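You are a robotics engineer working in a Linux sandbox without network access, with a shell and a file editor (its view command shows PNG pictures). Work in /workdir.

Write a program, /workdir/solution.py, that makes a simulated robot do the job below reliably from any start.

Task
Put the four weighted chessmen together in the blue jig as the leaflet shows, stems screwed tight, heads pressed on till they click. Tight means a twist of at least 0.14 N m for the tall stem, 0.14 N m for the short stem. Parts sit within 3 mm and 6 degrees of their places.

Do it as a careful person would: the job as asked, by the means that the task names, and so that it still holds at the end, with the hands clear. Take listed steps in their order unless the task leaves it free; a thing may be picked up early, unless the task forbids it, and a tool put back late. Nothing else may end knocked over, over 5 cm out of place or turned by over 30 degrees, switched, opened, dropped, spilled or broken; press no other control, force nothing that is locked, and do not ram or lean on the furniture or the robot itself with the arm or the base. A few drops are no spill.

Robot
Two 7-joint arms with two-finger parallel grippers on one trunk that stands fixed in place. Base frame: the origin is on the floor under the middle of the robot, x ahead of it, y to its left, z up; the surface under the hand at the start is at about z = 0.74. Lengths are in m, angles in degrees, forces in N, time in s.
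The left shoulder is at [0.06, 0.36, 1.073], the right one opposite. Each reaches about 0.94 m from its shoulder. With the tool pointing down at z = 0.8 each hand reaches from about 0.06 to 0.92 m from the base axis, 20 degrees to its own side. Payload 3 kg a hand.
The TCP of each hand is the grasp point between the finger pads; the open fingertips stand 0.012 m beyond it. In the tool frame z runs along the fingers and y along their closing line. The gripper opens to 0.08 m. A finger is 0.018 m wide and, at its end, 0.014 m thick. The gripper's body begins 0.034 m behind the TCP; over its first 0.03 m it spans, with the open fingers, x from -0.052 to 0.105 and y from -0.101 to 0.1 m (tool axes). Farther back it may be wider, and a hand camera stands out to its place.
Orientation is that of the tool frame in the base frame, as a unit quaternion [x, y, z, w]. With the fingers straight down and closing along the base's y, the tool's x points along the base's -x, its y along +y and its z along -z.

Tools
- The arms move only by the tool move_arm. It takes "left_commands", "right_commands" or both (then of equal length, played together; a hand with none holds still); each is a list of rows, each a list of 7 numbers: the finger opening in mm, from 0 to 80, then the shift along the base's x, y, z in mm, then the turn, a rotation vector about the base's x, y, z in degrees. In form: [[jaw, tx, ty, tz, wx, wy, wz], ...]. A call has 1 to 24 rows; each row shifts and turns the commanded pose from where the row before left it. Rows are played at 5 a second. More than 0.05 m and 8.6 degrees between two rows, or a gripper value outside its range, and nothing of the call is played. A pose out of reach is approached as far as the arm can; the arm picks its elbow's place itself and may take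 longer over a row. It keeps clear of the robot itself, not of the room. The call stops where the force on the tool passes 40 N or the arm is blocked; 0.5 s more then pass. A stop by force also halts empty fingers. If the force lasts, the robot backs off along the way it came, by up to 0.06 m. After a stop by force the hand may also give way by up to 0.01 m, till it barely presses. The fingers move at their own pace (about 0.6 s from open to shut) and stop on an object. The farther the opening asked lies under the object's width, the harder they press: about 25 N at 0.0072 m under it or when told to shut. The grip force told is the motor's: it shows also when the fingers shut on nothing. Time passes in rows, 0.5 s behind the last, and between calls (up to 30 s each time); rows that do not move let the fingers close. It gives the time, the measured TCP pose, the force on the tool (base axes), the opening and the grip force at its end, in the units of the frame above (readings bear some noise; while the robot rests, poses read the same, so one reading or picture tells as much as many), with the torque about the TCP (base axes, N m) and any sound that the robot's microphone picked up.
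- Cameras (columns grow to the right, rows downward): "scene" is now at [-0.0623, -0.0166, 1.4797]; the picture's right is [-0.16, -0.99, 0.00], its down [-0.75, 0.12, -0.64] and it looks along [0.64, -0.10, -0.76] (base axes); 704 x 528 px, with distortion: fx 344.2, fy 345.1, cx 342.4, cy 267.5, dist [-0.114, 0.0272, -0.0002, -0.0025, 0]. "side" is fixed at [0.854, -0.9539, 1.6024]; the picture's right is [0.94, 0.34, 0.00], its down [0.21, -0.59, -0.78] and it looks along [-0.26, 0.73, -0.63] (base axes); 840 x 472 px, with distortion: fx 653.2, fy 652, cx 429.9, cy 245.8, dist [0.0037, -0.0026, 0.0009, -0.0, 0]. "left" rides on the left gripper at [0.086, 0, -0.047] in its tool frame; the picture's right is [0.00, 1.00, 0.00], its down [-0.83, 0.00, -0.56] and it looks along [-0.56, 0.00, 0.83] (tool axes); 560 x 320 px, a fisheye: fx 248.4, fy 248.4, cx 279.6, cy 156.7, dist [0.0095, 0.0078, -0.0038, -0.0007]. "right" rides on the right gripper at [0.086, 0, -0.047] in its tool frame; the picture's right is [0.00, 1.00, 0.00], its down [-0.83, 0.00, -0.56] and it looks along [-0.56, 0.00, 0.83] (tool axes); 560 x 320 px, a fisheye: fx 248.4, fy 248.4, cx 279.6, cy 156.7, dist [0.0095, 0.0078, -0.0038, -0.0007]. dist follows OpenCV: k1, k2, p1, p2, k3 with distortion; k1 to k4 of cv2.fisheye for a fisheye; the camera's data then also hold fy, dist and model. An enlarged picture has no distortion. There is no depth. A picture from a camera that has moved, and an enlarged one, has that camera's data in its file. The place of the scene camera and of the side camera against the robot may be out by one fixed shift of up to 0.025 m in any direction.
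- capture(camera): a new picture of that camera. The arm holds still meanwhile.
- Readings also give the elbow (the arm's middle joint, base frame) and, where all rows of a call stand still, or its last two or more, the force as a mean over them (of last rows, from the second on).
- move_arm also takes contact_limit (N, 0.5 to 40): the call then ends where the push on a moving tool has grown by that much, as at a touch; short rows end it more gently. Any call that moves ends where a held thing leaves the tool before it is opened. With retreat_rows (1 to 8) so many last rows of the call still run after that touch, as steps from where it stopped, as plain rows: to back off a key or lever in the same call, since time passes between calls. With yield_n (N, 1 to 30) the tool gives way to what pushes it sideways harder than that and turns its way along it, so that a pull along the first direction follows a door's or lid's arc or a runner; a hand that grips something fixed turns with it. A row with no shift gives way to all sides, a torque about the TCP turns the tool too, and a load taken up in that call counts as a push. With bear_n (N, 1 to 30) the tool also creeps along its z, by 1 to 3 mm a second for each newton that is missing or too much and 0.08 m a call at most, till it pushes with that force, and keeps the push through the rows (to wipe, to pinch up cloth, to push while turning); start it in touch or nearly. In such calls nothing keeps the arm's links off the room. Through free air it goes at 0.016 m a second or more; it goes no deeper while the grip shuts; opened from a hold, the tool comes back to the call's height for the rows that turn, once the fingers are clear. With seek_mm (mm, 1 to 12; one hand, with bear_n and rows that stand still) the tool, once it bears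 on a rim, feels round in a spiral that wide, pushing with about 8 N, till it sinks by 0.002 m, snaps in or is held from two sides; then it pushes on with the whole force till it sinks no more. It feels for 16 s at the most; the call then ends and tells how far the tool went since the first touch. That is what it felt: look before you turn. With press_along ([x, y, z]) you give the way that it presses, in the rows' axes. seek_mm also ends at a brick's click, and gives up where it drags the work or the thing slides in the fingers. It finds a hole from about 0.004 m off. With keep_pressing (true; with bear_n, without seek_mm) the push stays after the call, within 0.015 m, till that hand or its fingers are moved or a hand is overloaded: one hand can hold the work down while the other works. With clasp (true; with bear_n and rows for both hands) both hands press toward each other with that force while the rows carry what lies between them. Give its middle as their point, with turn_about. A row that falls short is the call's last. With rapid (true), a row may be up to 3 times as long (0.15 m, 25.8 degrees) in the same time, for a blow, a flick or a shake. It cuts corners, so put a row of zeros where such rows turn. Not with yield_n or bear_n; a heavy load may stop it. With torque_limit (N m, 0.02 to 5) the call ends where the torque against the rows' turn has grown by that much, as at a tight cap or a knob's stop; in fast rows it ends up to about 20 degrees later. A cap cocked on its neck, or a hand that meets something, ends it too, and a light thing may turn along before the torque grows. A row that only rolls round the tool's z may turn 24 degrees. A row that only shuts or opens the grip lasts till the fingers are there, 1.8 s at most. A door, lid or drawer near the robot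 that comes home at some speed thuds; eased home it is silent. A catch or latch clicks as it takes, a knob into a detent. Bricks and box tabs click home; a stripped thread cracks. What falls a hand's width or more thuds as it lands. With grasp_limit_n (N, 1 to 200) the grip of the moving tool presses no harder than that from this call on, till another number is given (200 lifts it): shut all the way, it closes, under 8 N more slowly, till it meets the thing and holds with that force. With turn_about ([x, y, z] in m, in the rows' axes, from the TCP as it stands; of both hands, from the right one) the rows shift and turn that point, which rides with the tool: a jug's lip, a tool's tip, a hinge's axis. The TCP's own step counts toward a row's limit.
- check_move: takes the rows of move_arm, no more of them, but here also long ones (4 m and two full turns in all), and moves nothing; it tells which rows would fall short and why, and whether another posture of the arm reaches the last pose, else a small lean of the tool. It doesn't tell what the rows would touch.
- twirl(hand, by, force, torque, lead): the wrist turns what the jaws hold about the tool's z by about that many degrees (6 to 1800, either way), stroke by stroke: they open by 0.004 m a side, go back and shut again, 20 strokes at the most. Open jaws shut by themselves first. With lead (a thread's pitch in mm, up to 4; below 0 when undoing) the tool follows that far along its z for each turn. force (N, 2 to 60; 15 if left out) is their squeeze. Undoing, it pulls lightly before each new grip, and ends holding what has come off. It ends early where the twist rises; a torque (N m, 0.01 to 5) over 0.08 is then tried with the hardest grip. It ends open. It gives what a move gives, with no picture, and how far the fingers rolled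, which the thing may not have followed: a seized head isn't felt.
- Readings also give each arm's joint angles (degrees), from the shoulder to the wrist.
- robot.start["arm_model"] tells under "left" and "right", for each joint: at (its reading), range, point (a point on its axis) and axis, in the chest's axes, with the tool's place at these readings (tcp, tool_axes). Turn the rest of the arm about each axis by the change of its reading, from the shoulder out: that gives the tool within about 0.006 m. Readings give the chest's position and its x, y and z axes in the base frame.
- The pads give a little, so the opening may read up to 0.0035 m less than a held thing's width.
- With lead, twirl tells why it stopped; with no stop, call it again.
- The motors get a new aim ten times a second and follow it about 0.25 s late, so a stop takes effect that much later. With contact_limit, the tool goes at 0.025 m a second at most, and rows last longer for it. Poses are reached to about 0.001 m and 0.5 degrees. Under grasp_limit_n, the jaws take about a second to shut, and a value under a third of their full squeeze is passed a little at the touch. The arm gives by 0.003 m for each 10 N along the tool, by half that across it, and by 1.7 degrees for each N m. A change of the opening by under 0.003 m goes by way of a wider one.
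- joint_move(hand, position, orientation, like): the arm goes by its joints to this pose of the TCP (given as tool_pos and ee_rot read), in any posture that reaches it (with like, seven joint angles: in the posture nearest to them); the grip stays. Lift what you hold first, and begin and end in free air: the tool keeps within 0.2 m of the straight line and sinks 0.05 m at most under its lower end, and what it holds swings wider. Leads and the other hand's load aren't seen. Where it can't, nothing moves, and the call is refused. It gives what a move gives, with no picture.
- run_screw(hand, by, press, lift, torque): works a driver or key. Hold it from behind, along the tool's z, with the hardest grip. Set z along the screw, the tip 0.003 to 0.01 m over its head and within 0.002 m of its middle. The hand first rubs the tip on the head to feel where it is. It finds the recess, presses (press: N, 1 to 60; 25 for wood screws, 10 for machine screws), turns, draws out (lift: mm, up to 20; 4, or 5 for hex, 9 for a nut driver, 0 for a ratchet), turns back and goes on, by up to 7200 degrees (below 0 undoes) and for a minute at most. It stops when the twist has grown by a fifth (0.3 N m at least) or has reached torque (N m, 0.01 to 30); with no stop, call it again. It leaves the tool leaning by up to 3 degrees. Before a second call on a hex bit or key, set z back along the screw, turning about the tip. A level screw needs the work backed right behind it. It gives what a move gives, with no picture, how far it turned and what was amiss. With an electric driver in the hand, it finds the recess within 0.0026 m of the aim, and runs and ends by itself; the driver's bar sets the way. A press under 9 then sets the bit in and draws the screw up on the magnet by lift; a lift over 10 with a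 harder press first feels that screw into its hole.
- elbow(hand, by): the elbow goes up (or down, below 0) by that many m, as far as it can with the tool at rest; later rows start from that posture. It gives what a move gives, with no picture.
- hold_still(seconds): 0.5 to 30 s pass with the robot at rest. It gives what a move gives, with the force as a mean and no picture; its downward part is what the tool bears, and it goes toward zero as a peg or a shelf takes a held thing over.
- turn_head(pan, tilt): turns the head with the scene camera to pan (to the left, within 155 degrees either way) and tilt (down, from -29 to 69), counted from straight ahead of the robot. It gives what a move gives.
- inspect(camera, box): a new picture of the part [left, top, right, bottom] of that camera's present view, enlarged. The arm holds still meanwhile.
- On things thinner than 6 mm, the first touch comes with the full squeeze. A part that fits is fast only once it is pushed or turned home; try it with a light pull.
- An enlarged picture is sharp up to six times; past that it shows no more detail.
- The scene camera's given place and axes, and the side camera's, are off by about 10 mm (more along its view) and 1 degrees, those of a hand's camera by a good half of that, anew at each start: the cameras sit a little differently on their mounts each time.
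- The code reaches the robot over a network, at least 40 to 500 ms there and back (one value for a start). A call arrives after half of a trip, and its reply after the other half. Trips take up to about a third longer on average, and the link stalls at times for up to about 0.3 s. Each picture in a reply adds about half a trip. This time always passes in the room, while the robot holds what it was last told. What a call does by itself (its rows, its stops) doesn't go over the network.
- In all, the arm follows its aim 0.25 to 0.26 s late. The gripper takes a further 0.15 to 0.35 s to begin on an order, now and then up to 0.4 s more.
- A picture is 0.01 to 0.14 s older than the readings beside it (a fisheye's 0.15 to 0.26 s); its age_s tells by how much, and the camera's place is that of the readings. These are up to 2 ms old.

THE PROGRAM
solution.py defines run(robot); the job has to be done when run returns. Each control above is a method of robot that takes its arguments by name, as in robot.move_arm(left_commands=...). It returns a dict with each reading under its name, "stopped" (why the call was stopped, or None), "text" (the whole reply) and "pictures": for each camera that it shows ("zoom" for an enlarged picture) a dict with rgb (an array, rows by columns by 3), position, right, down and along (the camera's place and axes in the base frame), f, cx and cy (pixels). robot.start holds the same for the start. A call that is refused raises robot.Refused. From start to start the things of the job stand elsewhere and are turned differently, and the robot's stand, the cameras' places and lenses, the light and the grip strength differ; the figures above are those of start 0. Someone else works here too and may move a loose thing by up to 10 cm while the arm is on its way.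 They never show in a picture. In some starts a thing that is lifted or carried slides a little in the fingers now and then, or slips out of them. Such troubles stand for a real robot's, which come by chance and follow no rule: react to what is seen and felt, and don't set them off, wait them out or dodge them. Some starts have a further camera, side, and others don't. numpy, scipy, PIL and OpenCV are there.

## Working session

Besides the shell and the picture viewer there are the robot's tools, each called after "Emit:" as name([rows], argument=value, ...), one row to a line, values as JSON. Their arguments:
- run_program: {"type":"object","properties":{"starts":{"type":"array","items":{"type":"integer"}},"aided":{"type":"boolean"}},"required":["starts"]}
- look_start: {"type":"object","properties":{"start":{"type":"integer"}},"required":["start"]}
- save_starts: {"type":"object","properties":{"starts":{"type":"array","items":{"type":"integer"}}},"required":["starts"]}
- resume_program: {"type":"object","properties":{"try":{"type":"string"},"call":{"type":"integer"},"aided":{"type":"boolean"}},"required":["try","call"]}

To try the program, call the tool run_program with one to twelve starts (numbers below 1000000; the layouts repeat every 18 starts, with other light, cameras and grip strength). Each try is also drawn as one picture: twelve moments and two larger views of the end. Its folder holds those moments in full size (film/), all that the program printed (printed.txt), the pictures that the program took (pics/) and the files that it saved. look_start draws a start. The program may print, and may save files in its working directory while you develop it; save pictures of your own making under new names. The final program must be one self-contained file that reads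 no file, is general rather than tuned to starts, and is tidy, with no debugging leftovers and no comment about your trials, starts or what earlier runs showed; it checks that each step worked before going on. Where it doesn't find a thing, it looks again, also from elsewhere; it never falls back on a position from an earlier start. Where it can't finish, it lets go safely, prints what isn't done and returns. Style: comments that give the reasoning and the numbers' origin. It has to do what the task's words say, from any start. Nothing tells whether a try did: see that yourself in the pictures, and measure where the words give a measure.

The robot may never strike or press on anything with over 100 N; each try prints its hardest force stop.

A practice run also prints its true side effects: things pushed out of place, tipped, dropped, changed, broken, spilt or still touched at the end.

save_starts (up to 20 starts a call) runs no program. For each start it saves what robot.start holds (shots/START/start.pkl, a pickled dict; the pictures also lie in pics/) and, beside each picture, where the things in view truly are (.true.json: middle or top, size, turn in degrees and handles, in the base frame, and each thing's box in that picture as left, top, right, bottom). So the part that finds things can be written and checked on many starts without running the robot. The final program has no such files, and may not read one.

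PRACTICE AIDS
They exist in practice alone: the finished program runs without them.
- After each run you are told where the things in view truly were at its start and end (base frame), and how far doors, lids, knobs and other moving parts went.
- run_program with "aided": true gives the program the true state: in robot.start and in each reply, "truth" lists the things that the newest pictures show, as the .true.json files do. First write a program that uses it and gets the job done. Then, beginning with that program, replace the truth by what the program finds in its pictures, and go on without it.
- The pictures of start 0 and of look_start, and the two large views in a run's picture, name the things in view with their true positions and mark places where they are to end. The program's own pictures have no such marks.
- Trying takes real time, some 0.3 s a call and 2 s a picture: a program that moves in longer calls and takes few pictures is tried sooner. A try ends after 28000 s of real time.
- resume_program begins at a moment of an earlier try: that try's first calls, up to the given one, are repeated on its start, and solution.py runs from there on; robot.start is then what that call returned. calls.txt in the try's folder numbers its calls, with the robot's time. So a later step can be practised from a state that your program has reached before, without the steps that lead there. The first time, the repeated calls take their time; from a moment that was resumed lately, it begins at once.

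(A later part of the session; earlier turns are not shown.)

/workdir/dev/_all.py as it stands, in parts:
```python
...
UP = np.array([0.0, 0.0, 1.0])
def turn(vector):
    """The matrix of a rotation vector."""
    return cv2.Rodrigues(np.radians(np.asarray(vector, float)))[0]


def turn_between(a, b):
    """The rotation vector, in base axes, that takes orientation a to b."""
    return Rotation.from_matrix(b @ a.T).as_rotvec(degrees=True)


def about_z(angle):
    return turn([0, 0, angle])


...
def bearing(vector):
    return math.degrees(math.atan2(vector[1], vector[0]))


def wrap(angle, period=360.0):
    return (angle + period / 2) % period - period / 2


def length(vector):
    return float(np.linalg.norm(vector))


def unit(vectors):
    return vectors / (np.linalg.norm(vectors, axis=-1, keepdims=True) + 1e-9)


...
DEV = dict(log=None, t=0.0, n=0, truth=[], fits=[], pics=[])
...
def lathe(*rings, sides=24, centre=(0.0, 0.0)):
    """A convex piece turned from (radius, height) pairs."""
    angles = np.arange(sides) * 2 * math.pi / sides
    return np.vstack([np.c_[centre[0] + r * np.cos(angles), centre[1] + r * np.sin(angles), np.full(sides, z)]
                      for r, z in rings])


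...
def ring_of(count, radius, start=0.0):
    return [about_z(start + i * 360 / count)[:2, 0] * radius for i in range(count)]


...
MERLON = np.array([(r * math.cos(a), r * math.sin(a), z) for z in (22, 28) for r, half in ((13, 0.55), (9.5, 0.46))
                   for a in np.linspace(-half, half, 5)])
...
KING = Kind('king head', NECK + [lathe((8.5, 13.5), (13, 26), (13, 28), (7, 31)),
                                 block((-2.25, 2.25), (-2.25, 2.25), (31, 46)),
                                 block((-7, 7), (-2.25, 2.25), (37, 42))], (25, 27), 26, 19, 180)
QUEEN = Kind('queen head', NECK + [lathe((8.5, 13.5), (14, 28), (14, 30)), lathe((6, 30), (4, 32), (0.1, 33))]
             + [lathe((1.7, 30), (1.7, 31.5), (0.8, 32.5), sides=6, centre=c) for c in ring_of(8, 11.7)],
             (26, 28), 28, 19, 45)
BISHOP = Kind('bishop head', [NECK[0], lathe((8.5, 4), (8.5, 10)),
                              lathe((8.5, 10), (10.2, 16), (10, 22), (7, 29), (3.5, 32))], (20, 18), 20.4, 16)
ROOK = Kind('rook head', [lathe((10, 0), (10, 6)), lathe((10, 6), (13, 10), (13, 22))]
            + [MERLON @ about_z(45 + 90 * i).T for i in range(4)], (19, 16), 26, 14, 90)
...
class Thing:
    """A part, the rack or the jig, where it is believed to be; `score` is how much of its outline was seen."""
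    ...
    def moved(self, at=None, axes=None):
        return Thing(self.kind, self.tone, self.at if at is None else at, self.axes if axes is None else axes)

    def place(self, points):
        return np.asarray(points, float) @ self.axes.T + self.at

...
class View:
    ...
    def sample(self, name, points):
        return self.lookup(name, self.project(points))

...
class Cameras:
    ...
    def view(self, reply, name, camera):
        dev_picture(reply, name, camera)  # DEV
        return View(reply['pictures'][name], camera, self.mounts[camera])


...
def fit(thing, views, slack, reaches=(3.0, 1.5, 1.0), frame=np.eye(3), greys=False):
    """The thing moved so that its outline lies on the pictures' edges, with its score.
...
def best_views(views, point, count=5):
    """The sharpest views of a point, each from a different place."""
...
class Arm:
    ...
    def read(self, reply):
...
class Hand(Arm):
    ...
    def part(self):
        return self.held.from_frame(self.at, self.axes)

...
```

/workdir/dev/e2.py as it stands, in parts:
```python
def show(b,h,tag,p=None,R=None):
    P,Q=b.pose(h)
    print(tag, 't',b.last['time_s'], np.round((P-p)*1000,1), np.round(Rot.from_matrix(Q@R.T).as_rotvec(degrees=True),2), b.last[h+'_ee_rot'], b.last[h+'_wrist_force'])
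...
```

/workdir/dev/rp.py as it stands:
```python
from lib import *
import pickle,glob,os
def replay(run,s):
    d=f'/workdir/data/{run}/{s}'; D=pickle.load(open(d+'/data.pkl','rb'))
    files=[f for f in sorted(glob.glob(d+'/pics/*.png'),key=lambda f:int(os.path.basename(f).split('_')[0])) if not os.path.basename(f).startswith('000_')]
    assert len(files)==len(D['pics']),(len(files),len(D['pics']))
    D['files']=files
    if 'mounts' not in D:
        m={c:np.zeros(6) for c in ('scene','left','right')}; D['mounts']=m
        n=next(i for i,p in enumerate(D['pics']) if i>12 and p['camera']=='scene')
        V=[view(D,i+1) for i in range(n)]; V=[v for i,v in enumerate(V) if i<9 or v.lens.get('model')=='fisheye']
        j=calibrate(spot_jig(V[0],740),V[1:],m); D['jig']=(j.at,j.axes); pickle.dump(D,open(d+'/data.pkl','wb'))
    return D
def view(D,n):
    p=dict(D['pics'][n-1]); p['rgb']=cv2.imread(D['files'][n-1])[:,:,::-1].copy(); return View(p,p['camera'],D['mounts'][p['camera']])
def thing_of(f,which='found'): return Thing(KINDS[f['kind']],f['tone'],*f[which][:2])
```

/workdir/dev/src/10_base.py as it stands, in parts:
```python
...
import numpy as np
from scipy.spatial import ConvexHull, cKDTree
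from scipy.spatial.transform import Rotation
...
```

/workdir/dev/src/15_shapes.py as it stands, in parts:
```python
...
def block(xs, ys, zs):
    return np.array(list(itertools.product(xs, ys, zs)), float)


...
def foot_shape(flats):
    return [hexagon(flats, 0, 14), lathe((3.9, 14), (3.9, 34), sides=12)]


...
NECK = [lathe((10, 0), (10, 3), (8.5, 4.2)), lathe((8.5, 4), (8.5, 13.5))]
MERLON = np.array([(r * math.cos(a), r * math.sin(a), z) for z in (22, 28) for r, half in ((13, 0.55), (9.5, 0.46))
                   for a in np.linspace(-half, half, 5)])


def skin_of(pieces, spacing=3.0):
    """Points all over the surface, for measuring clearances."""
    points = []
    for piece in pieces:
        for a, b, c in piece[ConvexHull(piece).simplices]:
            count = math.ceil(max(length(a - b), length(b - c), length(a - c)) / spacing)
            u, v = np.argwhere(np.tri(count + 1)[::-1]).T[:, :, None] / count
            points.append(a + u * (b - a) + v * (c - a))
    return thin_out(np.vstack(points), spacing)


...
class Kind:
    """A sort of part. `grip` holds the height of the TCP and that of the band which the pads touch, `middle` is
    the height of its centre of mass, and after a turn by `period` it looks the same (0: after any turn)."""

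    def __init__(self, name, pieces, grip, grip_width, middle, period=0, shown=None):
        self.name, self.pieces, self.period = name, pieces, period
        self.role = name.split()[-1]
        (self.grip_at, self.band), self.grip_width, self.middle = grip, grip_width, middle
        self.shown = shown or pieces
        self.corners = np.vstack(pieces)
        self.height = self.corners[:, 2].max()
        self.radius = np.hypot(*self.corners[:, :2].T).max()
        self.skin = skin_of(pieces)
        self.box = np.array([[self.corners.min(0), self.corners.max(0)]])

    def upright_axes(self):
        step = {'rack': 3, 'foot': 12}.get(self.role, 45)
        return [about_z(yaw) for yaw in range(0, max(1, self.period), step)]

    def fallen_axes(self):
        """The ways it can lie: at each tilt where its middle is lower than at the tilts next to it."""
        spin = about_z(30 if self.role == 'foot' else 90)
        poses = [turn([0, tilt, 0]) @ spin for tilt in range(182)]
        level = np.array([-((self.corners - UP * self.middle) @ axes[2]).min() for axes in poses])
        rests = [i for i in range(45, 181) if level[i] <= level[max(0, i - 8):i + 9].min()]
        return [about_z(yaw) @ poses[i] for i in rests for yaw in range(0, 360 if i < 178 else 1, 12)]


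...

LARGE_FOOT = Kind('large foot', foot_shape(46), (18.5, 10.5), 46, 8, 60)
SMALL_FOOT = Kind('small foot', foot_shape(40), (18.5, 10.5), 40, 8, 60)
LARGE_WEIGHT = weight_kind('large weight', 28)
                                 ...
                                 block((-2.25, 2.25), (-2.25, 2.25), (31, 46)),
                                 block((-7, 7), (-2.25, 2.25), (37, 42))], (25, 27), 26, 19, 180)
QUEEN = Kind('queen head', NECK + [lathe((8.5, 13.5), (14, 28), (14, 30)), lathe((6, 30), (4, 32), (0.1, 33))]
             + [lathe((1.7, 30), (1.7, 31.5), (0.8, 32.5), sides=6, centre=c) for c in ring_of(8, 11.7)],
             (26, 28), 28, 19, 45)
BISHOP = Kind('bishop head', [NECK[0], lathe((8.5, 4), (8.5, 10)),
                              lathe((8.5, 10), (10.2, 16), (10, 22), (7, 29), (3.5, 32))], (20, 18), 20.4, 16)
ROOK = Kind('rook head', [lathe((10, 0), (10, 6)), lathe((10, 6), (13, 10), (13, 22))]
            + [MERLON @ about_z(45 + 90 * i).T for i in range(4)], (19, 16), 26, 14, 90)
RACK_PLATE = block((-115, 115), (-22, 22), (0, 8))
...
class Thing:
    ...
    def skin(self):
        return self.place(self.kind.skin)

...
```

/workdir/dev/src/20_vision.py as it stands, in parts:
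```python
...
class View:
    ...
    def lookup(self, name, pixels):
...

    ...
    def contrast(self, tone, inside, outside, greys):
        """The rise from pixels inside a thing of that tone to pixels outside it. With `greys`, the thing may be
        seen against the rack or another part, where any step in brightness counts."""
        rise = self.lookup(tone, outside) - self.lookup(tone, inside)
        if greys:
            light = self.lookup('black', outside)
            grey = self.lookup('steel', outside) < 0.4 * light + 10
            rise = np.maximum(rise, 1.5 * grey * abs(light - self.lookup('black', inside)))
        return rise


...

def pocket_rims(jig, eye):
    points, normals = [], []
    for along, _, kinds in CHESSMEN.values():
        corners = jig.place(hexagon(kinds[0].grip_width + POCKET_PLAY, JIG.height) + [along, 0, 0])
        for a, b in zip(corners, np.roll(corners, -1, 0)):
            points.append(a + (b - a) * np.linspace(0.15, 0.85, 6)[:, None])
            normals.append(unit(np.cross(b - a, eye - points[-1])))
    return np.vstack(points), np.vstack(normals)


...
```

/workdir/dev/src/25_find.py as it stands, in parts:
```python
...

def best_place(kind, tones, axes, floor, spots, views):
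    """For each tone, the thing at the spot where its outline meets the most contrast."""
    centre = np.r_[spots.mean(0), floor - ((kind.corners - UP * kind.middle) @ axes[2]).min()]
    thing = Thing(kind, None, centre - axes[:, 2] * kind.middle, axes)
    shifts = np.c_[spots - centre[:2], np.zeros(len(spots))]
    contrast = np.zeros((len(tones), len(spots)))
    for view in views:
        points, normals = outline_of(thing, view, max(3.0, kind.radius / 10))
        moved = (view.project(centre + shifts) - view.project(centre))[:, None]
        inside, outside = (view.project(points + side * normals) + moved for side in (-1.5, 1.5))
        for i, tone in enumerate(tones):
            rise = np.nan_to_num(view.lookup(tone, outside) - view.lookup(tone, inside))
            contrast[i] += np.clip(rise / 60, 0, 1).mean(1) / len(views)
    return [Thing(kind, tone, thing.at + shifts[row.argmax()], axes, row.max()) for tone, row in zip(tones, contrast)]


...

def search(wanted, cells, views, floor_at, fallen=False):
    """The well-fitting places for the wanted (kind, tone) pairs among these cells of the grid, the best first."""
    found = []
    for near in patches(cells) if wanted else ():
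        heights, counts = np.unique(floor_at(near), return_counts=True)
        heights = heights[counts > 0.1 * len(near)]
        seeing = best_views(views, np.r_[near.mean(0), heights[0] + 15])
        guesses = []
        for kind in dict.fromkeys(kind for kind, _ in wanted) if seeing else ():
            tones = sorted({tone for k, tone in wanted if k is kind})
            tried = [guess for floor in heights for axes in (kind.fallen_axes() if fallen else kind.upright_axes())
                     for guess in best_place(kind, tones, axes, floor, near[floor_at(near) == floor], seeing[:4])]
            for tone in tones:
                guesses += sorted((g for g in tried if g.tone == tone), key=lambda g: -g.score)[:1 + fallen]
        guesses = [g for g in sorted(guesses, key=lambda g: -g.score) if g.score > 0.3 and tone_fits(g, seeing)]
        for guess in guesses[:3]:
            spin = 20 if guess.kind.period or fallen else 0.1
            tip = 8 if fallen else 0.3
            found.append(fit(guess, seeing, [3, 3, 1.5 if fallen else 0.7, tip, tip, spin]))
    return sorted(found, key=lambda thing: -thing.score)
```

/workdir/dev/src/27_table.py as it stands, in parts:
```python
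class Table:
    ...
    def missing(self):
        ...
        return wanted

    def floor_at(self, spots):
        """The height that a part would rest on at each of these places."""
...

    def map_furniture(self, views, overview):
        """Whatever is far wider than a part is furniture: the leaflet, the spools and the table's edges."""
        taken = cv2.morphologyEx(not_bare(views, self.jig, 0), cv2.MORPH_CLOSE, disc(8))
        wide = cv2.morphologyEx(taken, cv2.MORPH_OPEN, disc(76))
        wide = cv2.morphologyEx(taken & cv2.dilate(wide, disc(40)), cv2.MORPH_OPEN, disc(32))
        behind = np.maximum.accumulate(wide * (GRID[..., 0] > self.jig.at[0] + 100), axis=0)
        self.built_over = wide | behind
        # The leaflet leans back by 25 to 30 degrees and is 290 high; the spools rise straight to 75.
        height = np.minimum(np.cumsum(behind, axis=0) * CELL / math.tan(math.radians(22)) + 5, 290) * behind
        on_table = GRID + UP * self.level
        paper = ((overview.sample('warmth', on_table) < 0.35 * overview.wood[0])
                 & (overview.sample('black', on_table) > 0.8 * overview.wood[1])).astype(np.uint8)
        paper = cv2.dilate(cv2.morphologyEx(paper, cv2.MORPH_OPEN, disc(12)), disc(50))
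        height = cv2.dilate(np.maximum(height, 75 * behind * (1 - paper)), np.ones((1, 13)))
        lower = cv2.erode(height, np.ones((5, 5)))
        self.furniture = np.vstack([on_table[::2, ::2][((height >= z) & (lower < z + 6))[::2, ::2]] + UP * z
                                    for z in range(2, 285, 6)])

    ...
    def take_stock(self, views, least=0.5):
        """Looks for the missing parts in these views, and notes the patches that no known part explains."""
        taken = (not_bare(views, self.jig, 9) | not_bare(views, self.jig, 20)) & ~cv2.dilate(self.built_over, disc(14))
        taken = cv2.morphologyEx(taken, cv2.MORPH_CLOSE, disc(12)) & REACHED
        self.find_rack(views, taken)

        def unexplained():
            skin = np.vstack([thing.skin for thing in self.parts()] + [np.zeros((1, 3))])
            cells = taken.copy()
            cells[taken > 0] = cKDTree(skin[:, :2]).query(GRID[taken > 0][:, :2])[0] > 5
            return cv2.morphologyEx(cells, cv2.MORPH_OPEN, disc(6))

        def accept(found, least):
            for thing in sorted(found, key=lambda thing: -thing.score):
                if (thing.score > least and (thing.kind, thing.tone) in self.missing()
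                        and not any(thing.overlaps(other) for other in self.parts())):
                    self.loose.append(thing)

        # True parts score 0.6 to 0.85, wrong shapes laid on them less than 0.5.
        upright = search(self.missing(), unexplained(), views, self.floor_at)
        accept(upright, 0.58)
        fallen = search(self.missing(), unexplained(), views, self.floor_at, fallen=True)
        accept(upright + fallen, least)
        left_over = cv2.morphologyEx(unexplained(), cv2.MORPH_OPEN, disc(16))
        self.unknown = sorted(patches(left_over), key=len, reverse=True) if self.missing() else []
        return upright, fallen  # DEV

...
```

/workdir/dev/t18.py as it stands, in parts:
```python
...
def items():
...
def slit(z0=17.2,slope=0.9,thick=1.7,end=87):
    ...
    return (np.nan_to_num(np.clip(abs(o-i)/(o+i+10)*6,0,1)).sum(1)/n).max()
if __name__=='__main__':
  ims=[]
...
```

View /workdir/pics/a.png

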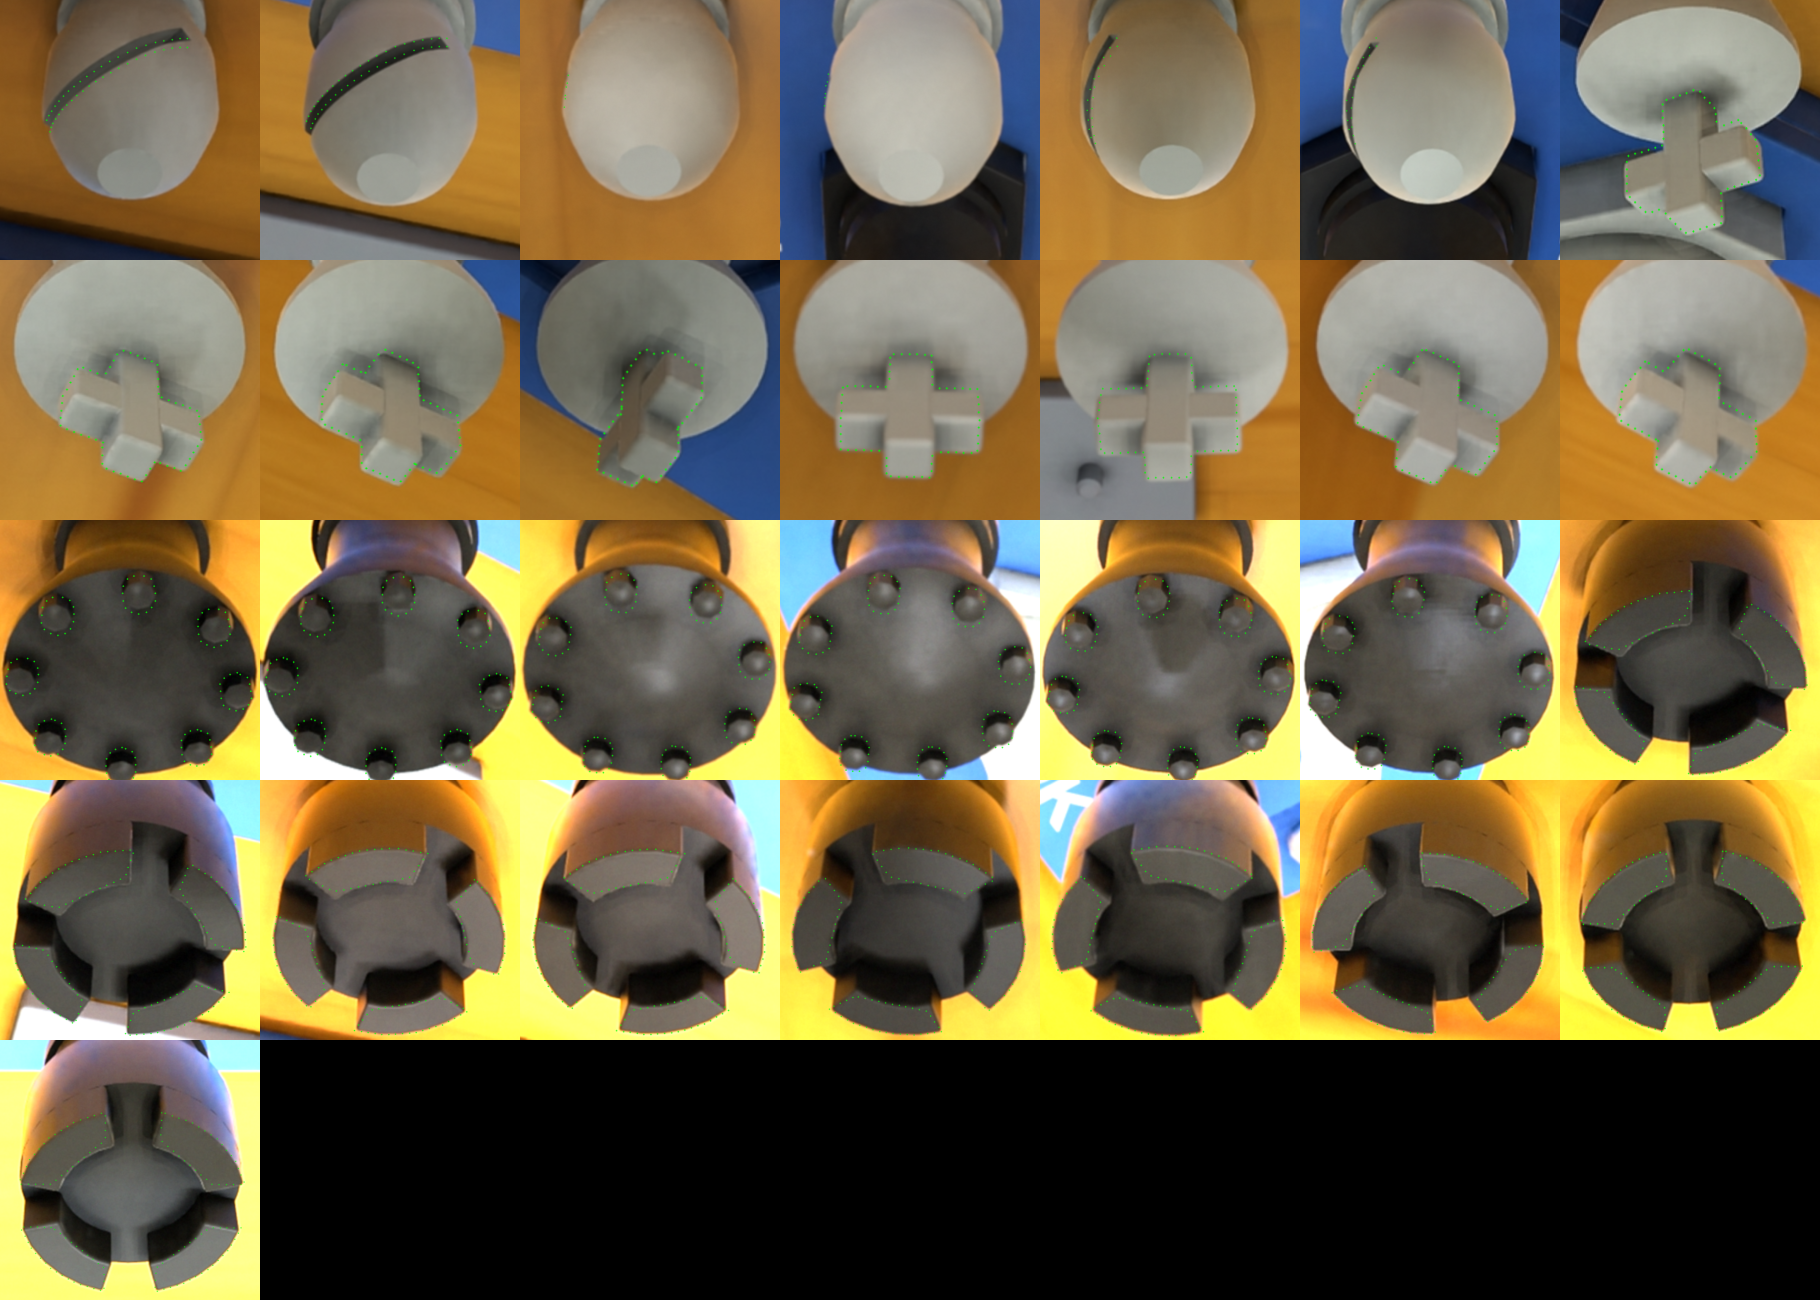

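```bash
cd /workdir/dev; cat > t19.py <<'EOF'
from t18 import *
def loop(c,sp=0.7,closed=True):
    c=np.array(c,float); c=np.vstack([c,c[:1]]) if closed else c
    P=[];T=[]
    for a,b in zip(c,c[1:]):
        n=max(1,round(length(b-a)/sp)); P.append(a+(b-a)*((np.arange(n)+.5)/n)[:,None]); T.append(np.tile(b-a,(n,1)))
    return np.hstack([np.vstack(P),np.vstack(T)])
def rect(x0,x1,z): return loop([(x0,-2.25,z),(x1,-2.25,z),(x1,2.25,z),(x0,2.25,z)])
def M(kind,**k):
    if kind is KING: return np.vstack([rect(-2.25,2.25,46),rect(2.25,7,42),rect(-7,-2.25,42)]+[loop([(x,-2.25,37),(x,2.25,37),(x,2.25,42),(x,-2.25,42)]) for x in (-7,7)]*k.get('ends',1))
    if kind is QUEEN: return np.vstack([loop(lathe((k.get('r',1.6),k.get('z',32.3)),sides=12,centre=c)) for c in ring_of(8,k.get('R',11.7))])
    if kind is ROOK: return np.vstack([loop((MERLON@about_z(45+90*i).T)[[10,11,12,13,14,19,18,17,16,15]]) for i in range(4)])
    lo,hi=slit(**k); return loop(np.vstack([lo,hi[::-1]]))
def scan(head,v,m,ys):
    A=np.array([about_z(y) for y in ys]); P=m[:,:3]@A.transpose(0,2,1); T=m[:,3:]@A.transpose(0,2,1); W=P+head.at; N=unit(np.cross(T,W-v.eye))
    ok=(unit(P*[1,1,0]+UP*3)*unit(v.eye-W)).sum(-1)>0.15 if head.kind is BISHOP else np.ones(P.shape[:2])
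    best=0
    for sh in np.array([(a,b,0) for a in(-.3,0,.3) for b in np.arange(-.9,1,.3)])@v.axes.T:
        c=[]
        for L in ('black','pocket'):
            i,o=(v.sample(L,W+s*0.4*N+sh) for s in(-1,1)); c.append((o-i)/(o+i+10))
        c=np.minimum(*(SG*np.array(c))) if head.kind is BISHOP else abs(np.array(c)).max(0)
        best=np.maximum(best,(np.nan_to_num(np.clip(c*G,0,1))*ok).mean(1))
    return best
I=sorted(items(),key=lambda a:a[0].kind.name)
D=replay('013',8); C=[view(D,i) for i in range(37,66,2)]; b=Thing(BISHOP,'white',[724.3,-110.7,749.3],about_z(-75))
I=[(fit(b,[v],[2,2,.3,.1,.1,.1],(2,1.5,1),greys=True),v,-75) for v in best_views(C,b.centre)]+I
G=6; SG=-1
def test(kind,show=True,**k):
    E=[]
    for t,v,y in I:
        if t.kind is not kind: continue
        per=t.kind.period or 360; ys=np.arange(0,per,1.); S=scan(t,v,M(t.kind,**k),ys); b=ys[S.argmax()]
        E.append('%+.0f(%.2f/%.2f%s)'%(wrap(b-y,per),S.max(),S[abs(wrap(ys-b,per))>15].max(),' f%d'%wrap(y-bearing(v.eye-t.at)) if kind is BISHOP else ''))
    print(kind.name,k,*E)
if __name__=='__main__':
    test(KING); test(KING,ends=0); test(QUEEN); test(QUEEN,z=31.5); test(ROOK)
    for SG in (-1,1): test(BISHOP)
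EOF
OMP_NUM_THREADS=1 python3 t19.py
```

```text
king head {} +1(0.63/0.50) +1(0.55/0.46) +3(0.60/0.53) -1(0.57/0.51) +1(0.66/0.63) +0(0.57/0.49) +2(0.62/0.50) +2(0.60/0.51)
king head {'ends': 0} +0(0.69/0.50) +0(0.66/0.48) +2(0.64/0.52) +0(0.57/0.49) +0(0.84/0.66) +0(0.65/0.52) +1(0.73/0.50) +0(0.65/0.51)
queen head {} -1(0.88/0.56) +2(0.81/0.54) +1(0.88/0.48) +3(0.85/0.50) +0(0.84/0.50) +0(0.84/0.48)
queen head {'z': 31.5} +0(0.87/0.55) -1(0.82/0.51) +0(0.86/0.44) +3(0.85/0.51) -3(0.81/0.53) +1(0.85/0.49)
rook head {} -1(0.78/0.67) +1(0.73/0.66) -1(0.77/0.65) -1(0.74/0.67) +1(0.79/0.69) +0(0.68/0.63) +0(0.78/0.67) -1(0.77/0.65) -1(0.73/0.60)
bishop head {} -1(0.57/0.27 f22) -3(0.19/0.15 f132) -2(0.50/0.39 f89) -1(0.56/0.38 f70) +0(0.77/0.43 f21) -1(0.57/0.32 f47) -2(0.68/0.38 f48) -161(0.06/0.05 f163) -27(0.10/0.06 f162) +1(0.37/0.21 f120) +1(0.39/0.35 f122)
bishop head {} -1(0.34/0.25 f22) -125(0.22/0.17 f132) -1(0.24/0.21 f89) -4(0.24/0.22 f70) -1(0.36/0.31 f21) +0(0.30/0.18 f47) -3(0.35/0.25 f48) -159(0.07/0.06 f163) -29(0.08/0.08 f162) +2(0.20/0.18 f120) +6(0.22/0.19 f122)
```

```bash
cd /workdir; for s in 0 8 10 15; do echo start $s; grep -A22 'twist' data/013/$s/log.txt | grep -E "o (19|20|21)\.|twist" | awk '{ if ($0 ~ /twist/) printf "\n"; else { match($0,/Tz [-0-9.]+/); printf "%s ", substr($0,RSTART+3,RLENGTH-3) } }'; echo; done; grep -B8 -A16 -m1 'twist' data/013/0/log.txt | cut -c1-330
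```

```text
start 0

0.02 0.0 -0.01 0.0 0.1 0.25 0.33 0.32 0.39 0.39 
-0.02 -0.02 -0.02 -0.01 0.0 0.01 0.17 0.31 0.42 0.36 
0.0 0.02 -0.02 0.01 -0.04 0.23 0.36 0.41 0.42 0.24 
-0.03 0.03 0.04 0.02 0.25 0.29 0.28 0.31 0.33 0.4 
start 8

0.02 -0.01 0.0 0.02 0.22 0.29 0.34 0.37 0.41 0.45 
-0.01 0.0 0.0 -0.01 0.0 0.22 0.32 0.38 0.32 0.31 
-0.02 0.0 -0.01 0.0 0.04 -0.02 0.24 0.35 0.34 0.31 
-0.02 0.03 -0.02 -0.02 0.0 0.06 0.32 0.39 0.33 0.27 
start 10

-0.03 0.01 -0.01 0.01 0.06 0.28 0.45 0.52 0.4 0.39 
0.0 -0.01 -0.06 0.01 0.13 0.35 0.4 0.39 0.36 0.31 
-0.02 0.05 0.02 0.0 0.02 0.21 0.5 0.37 0.39 0.33 
0.05 0.02 0.01 0.03 0.03 0.22 0.24 0.24 0.2 0.22 
start 15

-0.01 0.01 -0.01 0.0 0.09 0.14 0.2 0.28 0.23 0.29 
0.02 -0.03 0.01 0.0 0.08 0.23 0.28 0.22 0.24 0.2 
0.02 0.01 0.0 0.0 0.02 0.22 0.25 0.26 0.33 0.35 
-0.01 0.01 0.01 -0.03 0.04 0.14 0.25 0.27 0.25 0.27 
 743.6   . r [ 594.6 -163.5  831.2   90.2   -0.4] F [ 0.3 -0.5 -0.1] Tz -0.03 o 14.9 q [ 12. 122. -62.] 
 744.8   . r [ 594.7 -163.   818.5   90.2   -0.3] F [-0.1  1.  -1. ] Tz -0.02 o 14.9 q [ 12. 123. -62.] 
 745.7   . r [ 595.  -164.1  816.9   90.2   -0.3] F [-0.6  0.5 -0.5] Tz 0.04 o 14.9 q [ 12. 123. -62.] 
 746.5   . r [ 594.8 -164.   816.7   90.1    0.2] F [ 0.1 -0.9 -0.2] Tz 0.01 o 14.9 q [ 12. 122. -63.] 
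 748.8   . r [ 593.8 -164.1  806.8   90.1    0.1] F [0.8 0.2 0.3] Tz -0.02 o 14.9 q [ 12. 122. -62.] ["stopped in row 7 (right hand): the force on the tool changed by as much as was asked; the commanded pose now lies on the row's line, as far along as t"]
 748.8 touched at 5.97 [-0.7  0. ]
 751.5   . r [ 593.9 -164.   805.9  -30.1    0.2] F [ 1.4 -0.9  5.2] Tz 0.02 o 14.9 q [-11. 123.  42.] 
 800.6   . r [ 593.5 -163.9  805.9  -30.9   -1. ] F [-0.5 -0.2  0. ] Tz 0.04 o 24.6 q [-10. 122.  42.] ['fingers rolled: 720.0', 'strokes: 6']
 843.6   . r [ 594.8 -164.8  802.4   70.4    0.3] F [ 0.1  0.9 -0.3] Tz -0.01 o 24.6 q [  9. 122. -45.] ['fingers rolled: 300.0', 'strokes: 6', 'stopped: the twist at the wrist rose to the torque asked for']
 844.8   . r [ 594.8 -164.8  802.4   70.4    0.3] F [0.  0.3 0.2] Tz 0.0 o 37.9 q [  9. 122. -45.] 
 845.6   . r [ 594.9 -164.8  815.5   70.4    0.1] F [-0.8 -0.1 -1.1] Tz 0.04 o 37.9 q [  9. 123. -44.] 
 847.5   . r [ 594.3 -164.1  815.4  105.5    0.2] F [ 0.1 -0.6 -0.5] Tz 0.02 o 37.9 q [ 16. 122. -75.] 
 848.4   . r [ 594.  -162.6  815.2  105.4    0.2] F [-0.1 -0.2 -0.3] Tz 0.02 o 37.9 q [ 16. 122. -75.] 
 849.2   . r [ 594.  -162.7  815.2  105.4    0.2] F [ 0.7 -0.1  0.8] Tz -0.03 o 37.9 q [ 16. 122. -75.] 
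 850.0   . r [ 595.  -163.7  815.5  105.4    0.2] F [-1.1  0.  -0.1] Tz -0.02 o 37.9 q [ 16. 122. -75.] 
 850.9   . r [ 595.  -163.6  815.9  105.4    0.2] F [ 0.5 -0.6  0.2] Tz 0.04 o 37.9 q [ 16. 122. -75.] 
 851.7   . r [ 594.2 -163.7  814.5  105.4    0.2] F [-1.  -0.1 -0.3] Tz 0.0 o 37.9 q [ 16. 122. -75.] 
 852.6   . r [ 594.1 -162.9  815.8  105.4    0.2] F [0.3 0.5 0. ] Tz 0.01 o 37.9 q [ 16. 122. -75.] 
 853.8   . r [ 594.1 -162.8  815.8  105.4    0.2] F [0.3 0.4 0.8] Tz 0.02 o 20.4 q [ 16. 122. -75.] 
 855.5   . r [ 594.2 -162.8  815.8  105.4    0.2] F [-0.3  0.1 -0.3] Tz 0.0 o 20.4 q [ 16. 122. -75.] 
 857.1   . r [ 593.9 -163.   815.8  104.2    0.2] F [ 0.3 -0.8 -0.3] Tz -0.01 o 20.4 q [ 16. 122. -74.] 
 858.8   . r [ 593.8 -162.8  816.3  103.3    0.2] F [0.2 0.1 0.1] Tz 0.0 o 20.4 q [ 16. 122. -73.] 
 860.4   . r [ 593.9 -162.8  816.1  102.5    0.1] F [ 0.4 -0.4  0.1] Tz 0.1 o 20.4 q [ 16. 122. -72.] 
 862.0   . r [ 593.9 -162.8  816.1  101.9    0.2] F [0.1 0.6 0.3] Tz 0.25 o 20.4 q [ 15. 122. -72.] 
 863.7   . r [ 593.9 -162.8  816.   101.     0.2] F [-0.2 -0.7 -0.2] Tz 0.33 o 20.4 q [ 15. 122. -71.] 
```

```bash
cd /workdir; grep -n -E 'TROUBLE|queen head' data/013/15/log.txt | cut -c1-200 | tail -16; grep -E 'stock' data/013/15/log.txt | tail -2 | cut -c1-600; grep -B6 -A3 -m1 'left the tool' data/013/*/log.txt | cut -c1-260
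```

```text
65: 123.2 stock ['white tall stem [ 720. -458.  739.] 0 0.88', 'steel small weight [744. 214. 740.] 0 0.85', 'steel small weight [ 474. -140.  740.] 0 0.84', 'white small foot [608. 104. 740.] 0 0.83'
721:1392.3 TROUBLE queen 3 no hand can bring the black queen head to its place
746:1438.4 stock ['white king head [ 397. -151.  740.] 0 0.77', 'black queen head [769.  -2. 750.] 82 0.70'] missing [] []
747:1438.4 move black queen head [769.   -2.4 749.5] left [797.2  -5.1 755.3  -5.5  16. ] cost 187.56 to [720.  120.  749.9] 82.0
753:1468.1 locate black queen head pic 163 score 0.81 moved [ 0.6 -0.5  0.4] [ 1.3 -3.   0.8] true-found [-0.9 -0.6 -0.1] yaw -14 tilt 82
762:1477.9 gripped black queen head width 27.99 opening 26.5
767:1487.0 in hand black queen head pic 165 score 0.78 moved [ 0.4 -0.3 -0.5] [-0.   2.1 -0.2] true-found [ 1.4 -0.  -0.4] yaw -20 tilt 84
781:1499.1 move black queen head [719.7 119.  749.9] left [694.3 128.  756.4 340.3  22. ] cost 132.0 to [720.  120.  739.9] 0.0
785:1517.4 locate black queen head pic 168 score 0.94 moved [ 2.4 -1.6  0.4] [0.9 0.2 1.1] true-found [-0.7  0.2 -0.6] yaw -20 tilt 81
797:1529.0 gripped black queen head width 28.0 opening 26.5
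801:1536.1 in hand black queen head pic 170 score 0.79 moved [ 1.2  0.2 -0.7] [ 0.  -0.3  0.1] true-found [ 0.6  0.1 -1.3] yaw 22 tilt 0
808:1542.0 move black queen head [719.8 119.6 739.9] left [719.8 119.6 765.9 284.8   0. ] cost 0.0 to [ 593.9 -111.3  833.9] 0.0
813:1554.1 locate black queen head pic 173 score 0.85 moved [ 0.6 -0.2  0. ] [ 0.1 -0.  -1.2] true-found [-0.3 -0.3 -0.4] yaw -22 tilt 0
823:1564.5 gripped black queen head width 28.0 opening 26.3
827:1570.8 in hand black queen head pic 175 score 0.57 moved [ 0.4 -0.5 -0.7] [ 0.1 -0.  -0. ] true-found [ 0.1 -0.5 -0.4] yaw -20 tilt 0
845:1587.9 placed black queen head pic 177 score 0.73 moved [0.  0.5 1.1] [ 1.4  1.1 -3.7] true-found [ 0.1 -1.2 -1.5] yaw -16 tilt 0
 123.2 stock ['white tall stem [ 720. -458.  739.] 0 0.88', 'steel small weight [744. 214. 740.] 0 0.85', 'steel small weight [ 474. -140.  740.] 0 0.84', 'white small foot [608. 104. 740.] 0 0.83', 'steel large weight [609. 199. 740.] 0 0.83', 'white short stem [ 669. -168.  739.] 0 0.81', 'black tall stem [ 610. -403.  740.] 0 0.80', 'steel large weight [464. -89. 740.] 0 0.80', 'white bishop head [ 672. -372.  740.] 0 0.77', 'black short stem [ 522. -348.  740.] 0 0.76', 'white king head [ 397. -151.  740.] 0 0.76', 'white large foot [390.   1. 740.] 0 0.72', 'black rook head [749. 113. 739
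1438.4 stock ['white king head [ 397. -151.  740.] 0 0.77', 'black queen head [769.  -2. 750.] 82 0.70'] missing [] []
data/013/0/log.txt- 507.8   . r [594.8 142.9 754.7  89.8  -0.1] F [0.  0.2 0.8] Tz 0.04 o 38.1 q [ 21.  75. -34.] 
data/013/0/log.txt- 508.6   . r [594.8 142.9 754.7  89.8  -0.1] F [-0.7  0.  -0.5] Tz -0.02 o 38.1 q [ 21.  75. -34.] 
data/013/0/log.txt- 509.5   . r [594.5 142.7 753.9  89.8  -0.1] F [ 0.3 -0.4 -1. ] Tz -0.01 o 38.1 q [ 21.  75. -34.] 
data/013/0/log.txt- 510.7   . r [594.4 142.9 753.8  89.8  -0.1] F [-0.8 -0.9 -0.3] Tz -0.03 o 21.9 q [ 21.  75. -34.] 
data/013/0/log.txt- 510.7 gripped steel small weight width 22.8 opening 21.9
data/013/0/log.txt- 513.2   . r [593.7 141.6 791.5  89.8  -0.1] F [ 0.1  0.1 -0.4] Tz 0.01 o 15.3 q [ 22.  77. -35.] 
data/013/0/log.txt: 514.3   . r [595.3 121.3 795.1  85.9   0. ] F [ 0.4 -0.6 -0.7] Tz 0.03 o 0.0 q [ 22.  82. -31.] ['stopped in row 3 (right hand): the held thing left the tool; the commanded pose is now the measured one']
data/013/0/log.txt- 514.3 TROUBLE bishop 1 the right hand was stopped: stopped in row 3 (right hand): the held thing left the tool; the commanded pose is now the measured one
data/013/0/log.txt- 515.5   . r [593.9 122.5 793.8  86.    0. ] F [ 0.3  0.  -0.3] Tz -0.04 o 40.1 q [ 22.  82. -31.] 
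data/013/0/log.txt- 517.6   . r [593.  122.7 930.3  85.9   0. ] F [ 0.  -0.9 -0.1] Tz 0.0 o 40.1 q [ 25.  83. -34.] 
```

```bash
cd /workdir/dev; cat > t20.py <<'EOF'
from rp import *
def judge(expected,view,axes):
    believed, needed = expected, fit(expected,[view],[0.5,0.2,0.5,0.3,0.3,0.3],(1,1),axes,True).score
    k=0
    for i,(slack, margin) in enumerate((([0.05,0.2,3,0.1,0.1,0.1],M1),([3,0.2,3,0.1,5,0.1],M2))):
        found=max((fit(expected.moved(expected.at-UP*s),[view],slack,(4,2,1,1),axes,True) for s in (0,5)),key=lambda t:t.score)
        if found.score>max(needed+margin,0.5): believed,needed,k=found,found.score,i+1
    return believed,k
I=[]
for s in (0,8,10,15):
    D=replay('013',s)
    I+=[(thing_of(f,'guess'),view(D,f['n']),f['tool'][1],np.array(f['truth']['centre'])*1000) for f in D['fits'] if f['tag']=='in hand' and f['truth']]
mid=lambda th: th.place(UP*th.kind.height/2)
M1,M2=0.08,0.15
for name,d,sw in (('none',(0,0,0),0),('z2',(0,0,-2),0),('z4',(0,0,-4),0),('z7',(0,0,-7),0),('x3',(3,0,0),0),('x-3',(-3,0,0),0),('sw8',(0,0,0),8),('sw-8',(0,0,0),-8)):
    E=[];K=[]
    for g,v,ax,true in I[::1 if name=='none' else 3]:
        R=turn(ax[:,1]*sw); piv=g.place(UP*g.kind.band); e=g.moved(piv+R@(g.at-piv)+ax@np.array(d,float),R@g.axes)
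        b,k=judge(e,v,ax); K.append(k); E.append(np.r_[((true-mid(b))@ax)[[0,2]],(turn_between(g.axes,b.axes)@ax)[1]])
        if name=='none' and k: print('   ',g,k,(mid(b)-mid(g))@ax,E[-1],round(b.score,2))
    E=np.array(E); print(name,np.bincount(K,minlength=3),'mean',E.mean(0),'sd',E.std(0),'max',abs(E).max(0),flush=True)
EOF
OMP_NUM_THREADS=1 python3 t20.py
```

```text
    black queen head 1 [ 0.   0.7 -0.4] [ 1.4  0.5 -0. ] 0.57
    steel small weight 1 [0.  0.2 9.5] [-0. -9.  0.] 0.61
    steel large weight 2 [-2.5  0.3  1.1] [2.6 0.  0. ] 0.74
    white tall stem 1 [-0.   1.1  1.8] [ 0.1  0.7 -0. ] 0.55
    white large foot 1 [-0.  -0.4  2.5] [0.6 0.9 0. ] 0.81
    white large foot 1 [ 0.  -0.6  3.4] [ 0.8  1.1 -0. ] 0.86
    steel small weight 1 [ 0.  -0.   9.2] [ 0.5 -8.6  0. ] 0.68
none [66  6  1] mean [ 0.7  0.1 -0. ] sd [0.8 1.6 0. ] max [2.6 9.  0. ]
z2 [11  9  5] mean [0.9 1.  0.2] sd [0.9 0.9 0.5] max [3.1 2.7 2.3]
z4 [ 0 19  6] mean [0.9 0.6 0.4] sd [0.8 0.4 0.8] max [2.4 1.4 3.6]
z7 [ 1 19  5] mean [1.  0.8 0.2] sd [1.  1.4 0.3] max [3.7 7.4 1.1]
x3 [ 6  1 18] mean [0.2 0.1 0.2] sd [1.8 1.7 1. ] max [3.1 7.7 2.6]
x-3 [12  1 12] mean [ 2.5  0.2 -0.1] sd [1.3 0.8 0.8] max [4.8 2.4 2. ]
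sw8 [ 8  0 17] mean [0.8 0.4 2.8] sd [1.2 0.6 3.6] max [3.6 2.5 8. ]
sw-8 [ 2  0 23] mean [ 1.6  0.2 -1. ] sd [1.  0.7 2.2] max [4.3 2.6 8. ]
```

```bash
cd /workdir/dev; cp -r src src_v1; python3 - <<'EOF'
def sub(p,*pairs):
    s=open('src/'+p).read()
    for a,b in zip(pairs[::2],pairs[1::2]):
        assert s.count(a)==1,(p,a,s.count(a))
        s=s.replace(a,b)
    open('src/'+p,'w').write(s)
sub('15_shapes.py',
'''def skin_of(pieces, spacing=3.0):''','''def edge_loops(loops, spacing=0.7):
    """Points along closed chains of edges; each row holds a point and its edge's direction."""
    rows = []
    for corners in loops:
        for a, b in zip(corners, np.roll(corners, -1, 0)):
            count = max(1, round(length(b - a) / spacing))
            rows += [np.r_[a + (b - a) * (i + 0.5) / count, b - a] for i in range(count)]
    return np.array(rows)


def slit_edge(height):
    """Where a plane through that height on the axis, rising by 0.9 toward -x, cuts the bishop's mitre."""
    angles, z = np.radians(np.linspace(93, 267, 30)), height
    for _ in range(8):
        radius = np.interp(z, *np.transpose(MITRE)[::-1])
        z = height - 0.9 * radius * np.cos(angles)
    return np.c_[radius * np.cos(angles), radius * np.sin(angles), z]


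def skin_of(pieces, spacing=3.0):''',
'''MERLON = np.array([(r * math.cos(a), r * math.sin(a), z) for z in (22, 28) for r, half in ((13, 0.55), (9.5, 0.46))
                   for a in np.linspace(-half, half, 5)])
''','''MITRE = [(8.5, 10), (10.2, 16), (10, 22), (7, 29), (3.5, 32)]
MERLON_TOPS = [np.array([about_z(45 + 90 * i + angle) @ [radius, 0, 28] for radius, half in ((13, 31.5), (9.5, -26.5))
                         for angle in np.linspace(-half, half, 5)]) for i in range(4)]
''',
'''    the height of its centre of mass, and after a turn by `period` it looks the same (0: after any turn)."""

    def __init__(self, name, pieces, grip, grip_width, middle, period=0, shown=None):
        self.name, self.pieces, self.period = name, pieces, period
''','''    the height of its centre of mass, and after a turn by `period` its outline is the same (0: after any turn).
    `shown` are the pieces whose outline is looked for, and `marks` the edges that tell how a head is turned."""

    def __init__(self, name, pieces, grip, grip_width, middle, period=0, shown=None, marks=()):
        self.name, self.pieces, self.period, self.marks = name, pieces, period, edge_loops(marks)
''',
"foot_shape(46), (18.5, 10.5)","foot_shape(46), (19.2, 10.8)","foot_shape(40), (18.5, 10.5)","foot_shape(40), (19.2, 10.8)",
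'''(37, 42))], (25, 27), 26, 19, 180)''','''(37, 42))], (25, 27), 26, 19, 180,
            marks=[block(xs, (-2.25, 2.25), [z])[[0, 1, 3, 2]]
                   for xs, z in (((-7, -2.25), 42), ((-2.25, 2.25), 46), ((2.25, 7), 42))])''',
'''[lathe((1.7, 30), (1.7, 31.5), (0.8, 32.5), sides=6, centre=c) for c in ring_of(8, 11.7)],
             (26, 28), 28, 19, 45)''','''[lathe((1.7, 30), (1.7, 32), (0.8, 33), sides=6, centre=c) for c in ring_of(8, 11.7)],
             (26, 28), 28, 19, 45, marks=[lathe((1.6, 32), sides=12, centre=c) for c in ring_of(8, 11.7)])''',
'''BISHOP = Kind('bishop head', [NECK[0], lathe((8.5, 4), (8.5, 10)),
                              lathe((8.5, 10), (10.2, 16), (10, 22), (7, 29), (3.5, 32))], (20, 18), 20.4, 16)''',
'''BISHOP = Kind('bishop head', [NECK[0], lathe((8.5, 4), (8.5, 10)), lathe(*MITRE)], (20, 18), 20.4, 16,
              marks=[np.vstack([slit_edge(18.05), slit_edge(16.35)[::-1]])])''',
'''[MERLON @ about_z(45 + 90 * i).T for i in range(4)], (19, 16), 26, 14, 90)''','''[np.vstack([top, top - 6 * UP]) for top in MERLON_TOPS], (19, 16), 26, 14, 90, marks=MERLON_TOPS)''')
sub('20_vision.py','rise = np.maximum(rise, 1.5 * grey','rise = np.maximum(rise, 2 * grey',
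'''def pocket_rims(jig, eye):''','''def read_turn(head, view):
    """The upright head turned so that its marks lie on the picture's edges, or None where they don't show."""
    yaws = np.arange(head.kind.period or 360)
    marks = head.kind.marks.reshape(-1, 2, 3) @ np.array([about_z(-yaw) for yaw in yaws])[:, None]
    points = marks[:, :, 0] + head.at
    normals = unit(np.cross(marks[:, :, 1], points - view.eye))
    facing = (unit(marks[:, :, 0] * [1, 1, 0] + 3 * UP) * unit(view.eye - points)).sum(-1) > 0.15
    scores = np.zeros(len(yaws))
    # The head's own place is known to a few tenths, so the marks are also tried shifted by that much.
    for shift in block((-0.3, 0, 0.3), np.linspace(-0.9, 0.9, 7), [0]) @ view.axes.T:
        inside, outside = (np.array([view.sample(layer, points + shift + side * normals)
                                     for layer in ('black', 'pocket')]) for side in (-0.4, 0.4))
        step = (outside - inside) / (outside + inside + 10)
        # The slit is darker than the mitre in all colours, and hidden on its far side.
        step = step.min(0) * facing if head.kind is BISHOP else abs(step).max(0)
        scores = np.maximum(scores, np.nan_to_num(np.clip(6 * step, 0, 1)).mean(1))
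    best = gaussian_filter1d(scores, 2, mode='wrap').argmax()
    DEV['marks'] = scores[best]  # DEV
    return head.moved(axes=about_z(yaws[best])) if scores[best] > 0.33 else None


def pocket_rims(jig, eye):''')
sub('10_base.py','from scipy.spatial import','from scipy.ndimage import gaussian_filter1d\nfrom scipy.spatial import')
sub('25_find.py','def best_place(kind, tones, axes, floor, spots, views):','def best_place(kind, tones, axes, floor, spots, views, greys=False):',
'rise = np.nan_to_num(view.lookup(tone, outside) - view.lookup(tone, inside))','rise = np.nan_to_num(view.contrast(tone, inside, outside, greys))',
'def search(wanted, cells, views, floor_at, fallen=False):\n    """The well-fitting places for the wanted (kind, tone) pairs among these cells of the grid, the best first."""\n    found = []',
'def search(table, cells, views, fallen=False):\n    """The well-fitting places for the table\'s missing parts among these cells of the grid, the best first."""\n    wanted, found = table.missing(), []',
'heights, counts = np.unique(floor_at(near), return_counts=True)','floors = table.floor_at(near)\n        heights, counts = np.unique(floors, return_counts=True)',
'''                     for guess in best_place(kind, tones, axes, floor, near[floor_at(near) == floor], seeing[:4])]''',
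'''                     for guess in best_place(kind, tones, axes, floor, near[floors == floor], seeing[:4],
                                             greys=table.among_greys(near.mean(0)))]''',
'''found.append(fit(guess, seeing, [3, 3, 1.5 if fallen else 0.7, tip, tip, spin]))''',
'''found.append(table.grounded(fit(guess, seeing, [3, 3, 1.5 if fallen else 0.7, tip, tip, spin],
                                            greys=table.among_greys(guess.centre))))''')
sub('27_table.py',"search(self.missing(), unexplained(), views, self.floor_at)","search(self, unexplained(), views)",
"search(self.missing(), unexplained(), views, self.floor_at, fallen=True)","search(self, unexplained(), views, fallen=True)",
'''    def map_furniture(self, views, overview):''','''    def grounded(self, part):
        """Pictures tell a part's distance poorly; what it rests on tells it well, unless it is perched higher."""
        gap = part.skin[:, 2].min() - self.floor_at(part.centre)[0]
        return Thing(part.kind, part.tone, part.at - UP * gap * (gap < 3), part.axes, part.score)

    def among_greys(self, spot):
        """Whether a part at that place is seen against the rack or a seated part, not against wood or jig alone."""
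        near = [self.rack] * bool(self.rack) + [stack[0] for stack in self.seated.values() if stack]
        return any(np.linalg.norm(thing.skin[:, :2] - spot[:2], axis=1).min() < 20 for thing in near)

    def map_furniture(self, views, overview):''')
EOF
cat > t21.py <<'EOF'
from t18 import *
for t,v,y in sorted(items(),key=lambda a:a[0].kind.name):
    t0=time.time(); r=read_turn(t,v); print(t.kind.name[0],r and round(wrap(r.yaw-y+180*(t.kind is BISHOP),t.kind.period or 360)),'%.2f'%DEV['marks'],end=' | ')
print(time.time()-t0)
EOF
sed -i 's/^from rp import \*$/from rp import *\nMERLON=None/' t18.py; OMP_NUM_THREADS=1 python3 t21.py; OMP_NUM_THREADS=1 python3 t16.py | grep -A2 '(1, '
```

```text
b 0 0.56 | b -1 0.68 | b None 0.06 | b None 0.08 | b 1 0.37 | b 0 0.38 | k 0 0.69 | k 0 0.66 | k 1 0.64 | k 0 0.57 | k 0 0.84 | k -1 0.65 | k 0 0.73 | k 1 0.65 | q 0 0.88 | q 1 0.80 | q 0 0.86 | q 1 0.83 | q 0 0.80 | q 0 0.85 | r -1 0.78 | r 1 0.73 | r 0 0.77 | r 0 0.74 | r 0 0.79 | r 0 0.68 | r 0 0.78 | r 0 0.77 | r 0 0.73 | 0.12581229209899902
(1, 'black') 
  pos 0.92/-0.4 0.97/+0.7 0.94/+0.0 0.99/+0.5 1.00/+0.9 1.00/+0.4 0.97/+0.5 1.00/+0.2 
  neg 0.25/+1.3 0.21/+1.9 0.20/+1.7 0.19/+2.3 0.22/+1.9 0.19/+2.2 0.22/+2.6 0.20/+1.4
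(1, 'white') 
  pos 0.59/+1.6 0.83/+0.8 0.66/+0.4 0.69/+0.9 0.70/+1.4 0.52/+0.6 0.55/+1.0 0.75/-0.2 
  neg 0.30/+1.2 0.21/+1.5 0.31/+2.5 0.22/+2.4 0.27/+3.1 0.20/+2.0 0.32/+3.1 0.19/+2.7
```

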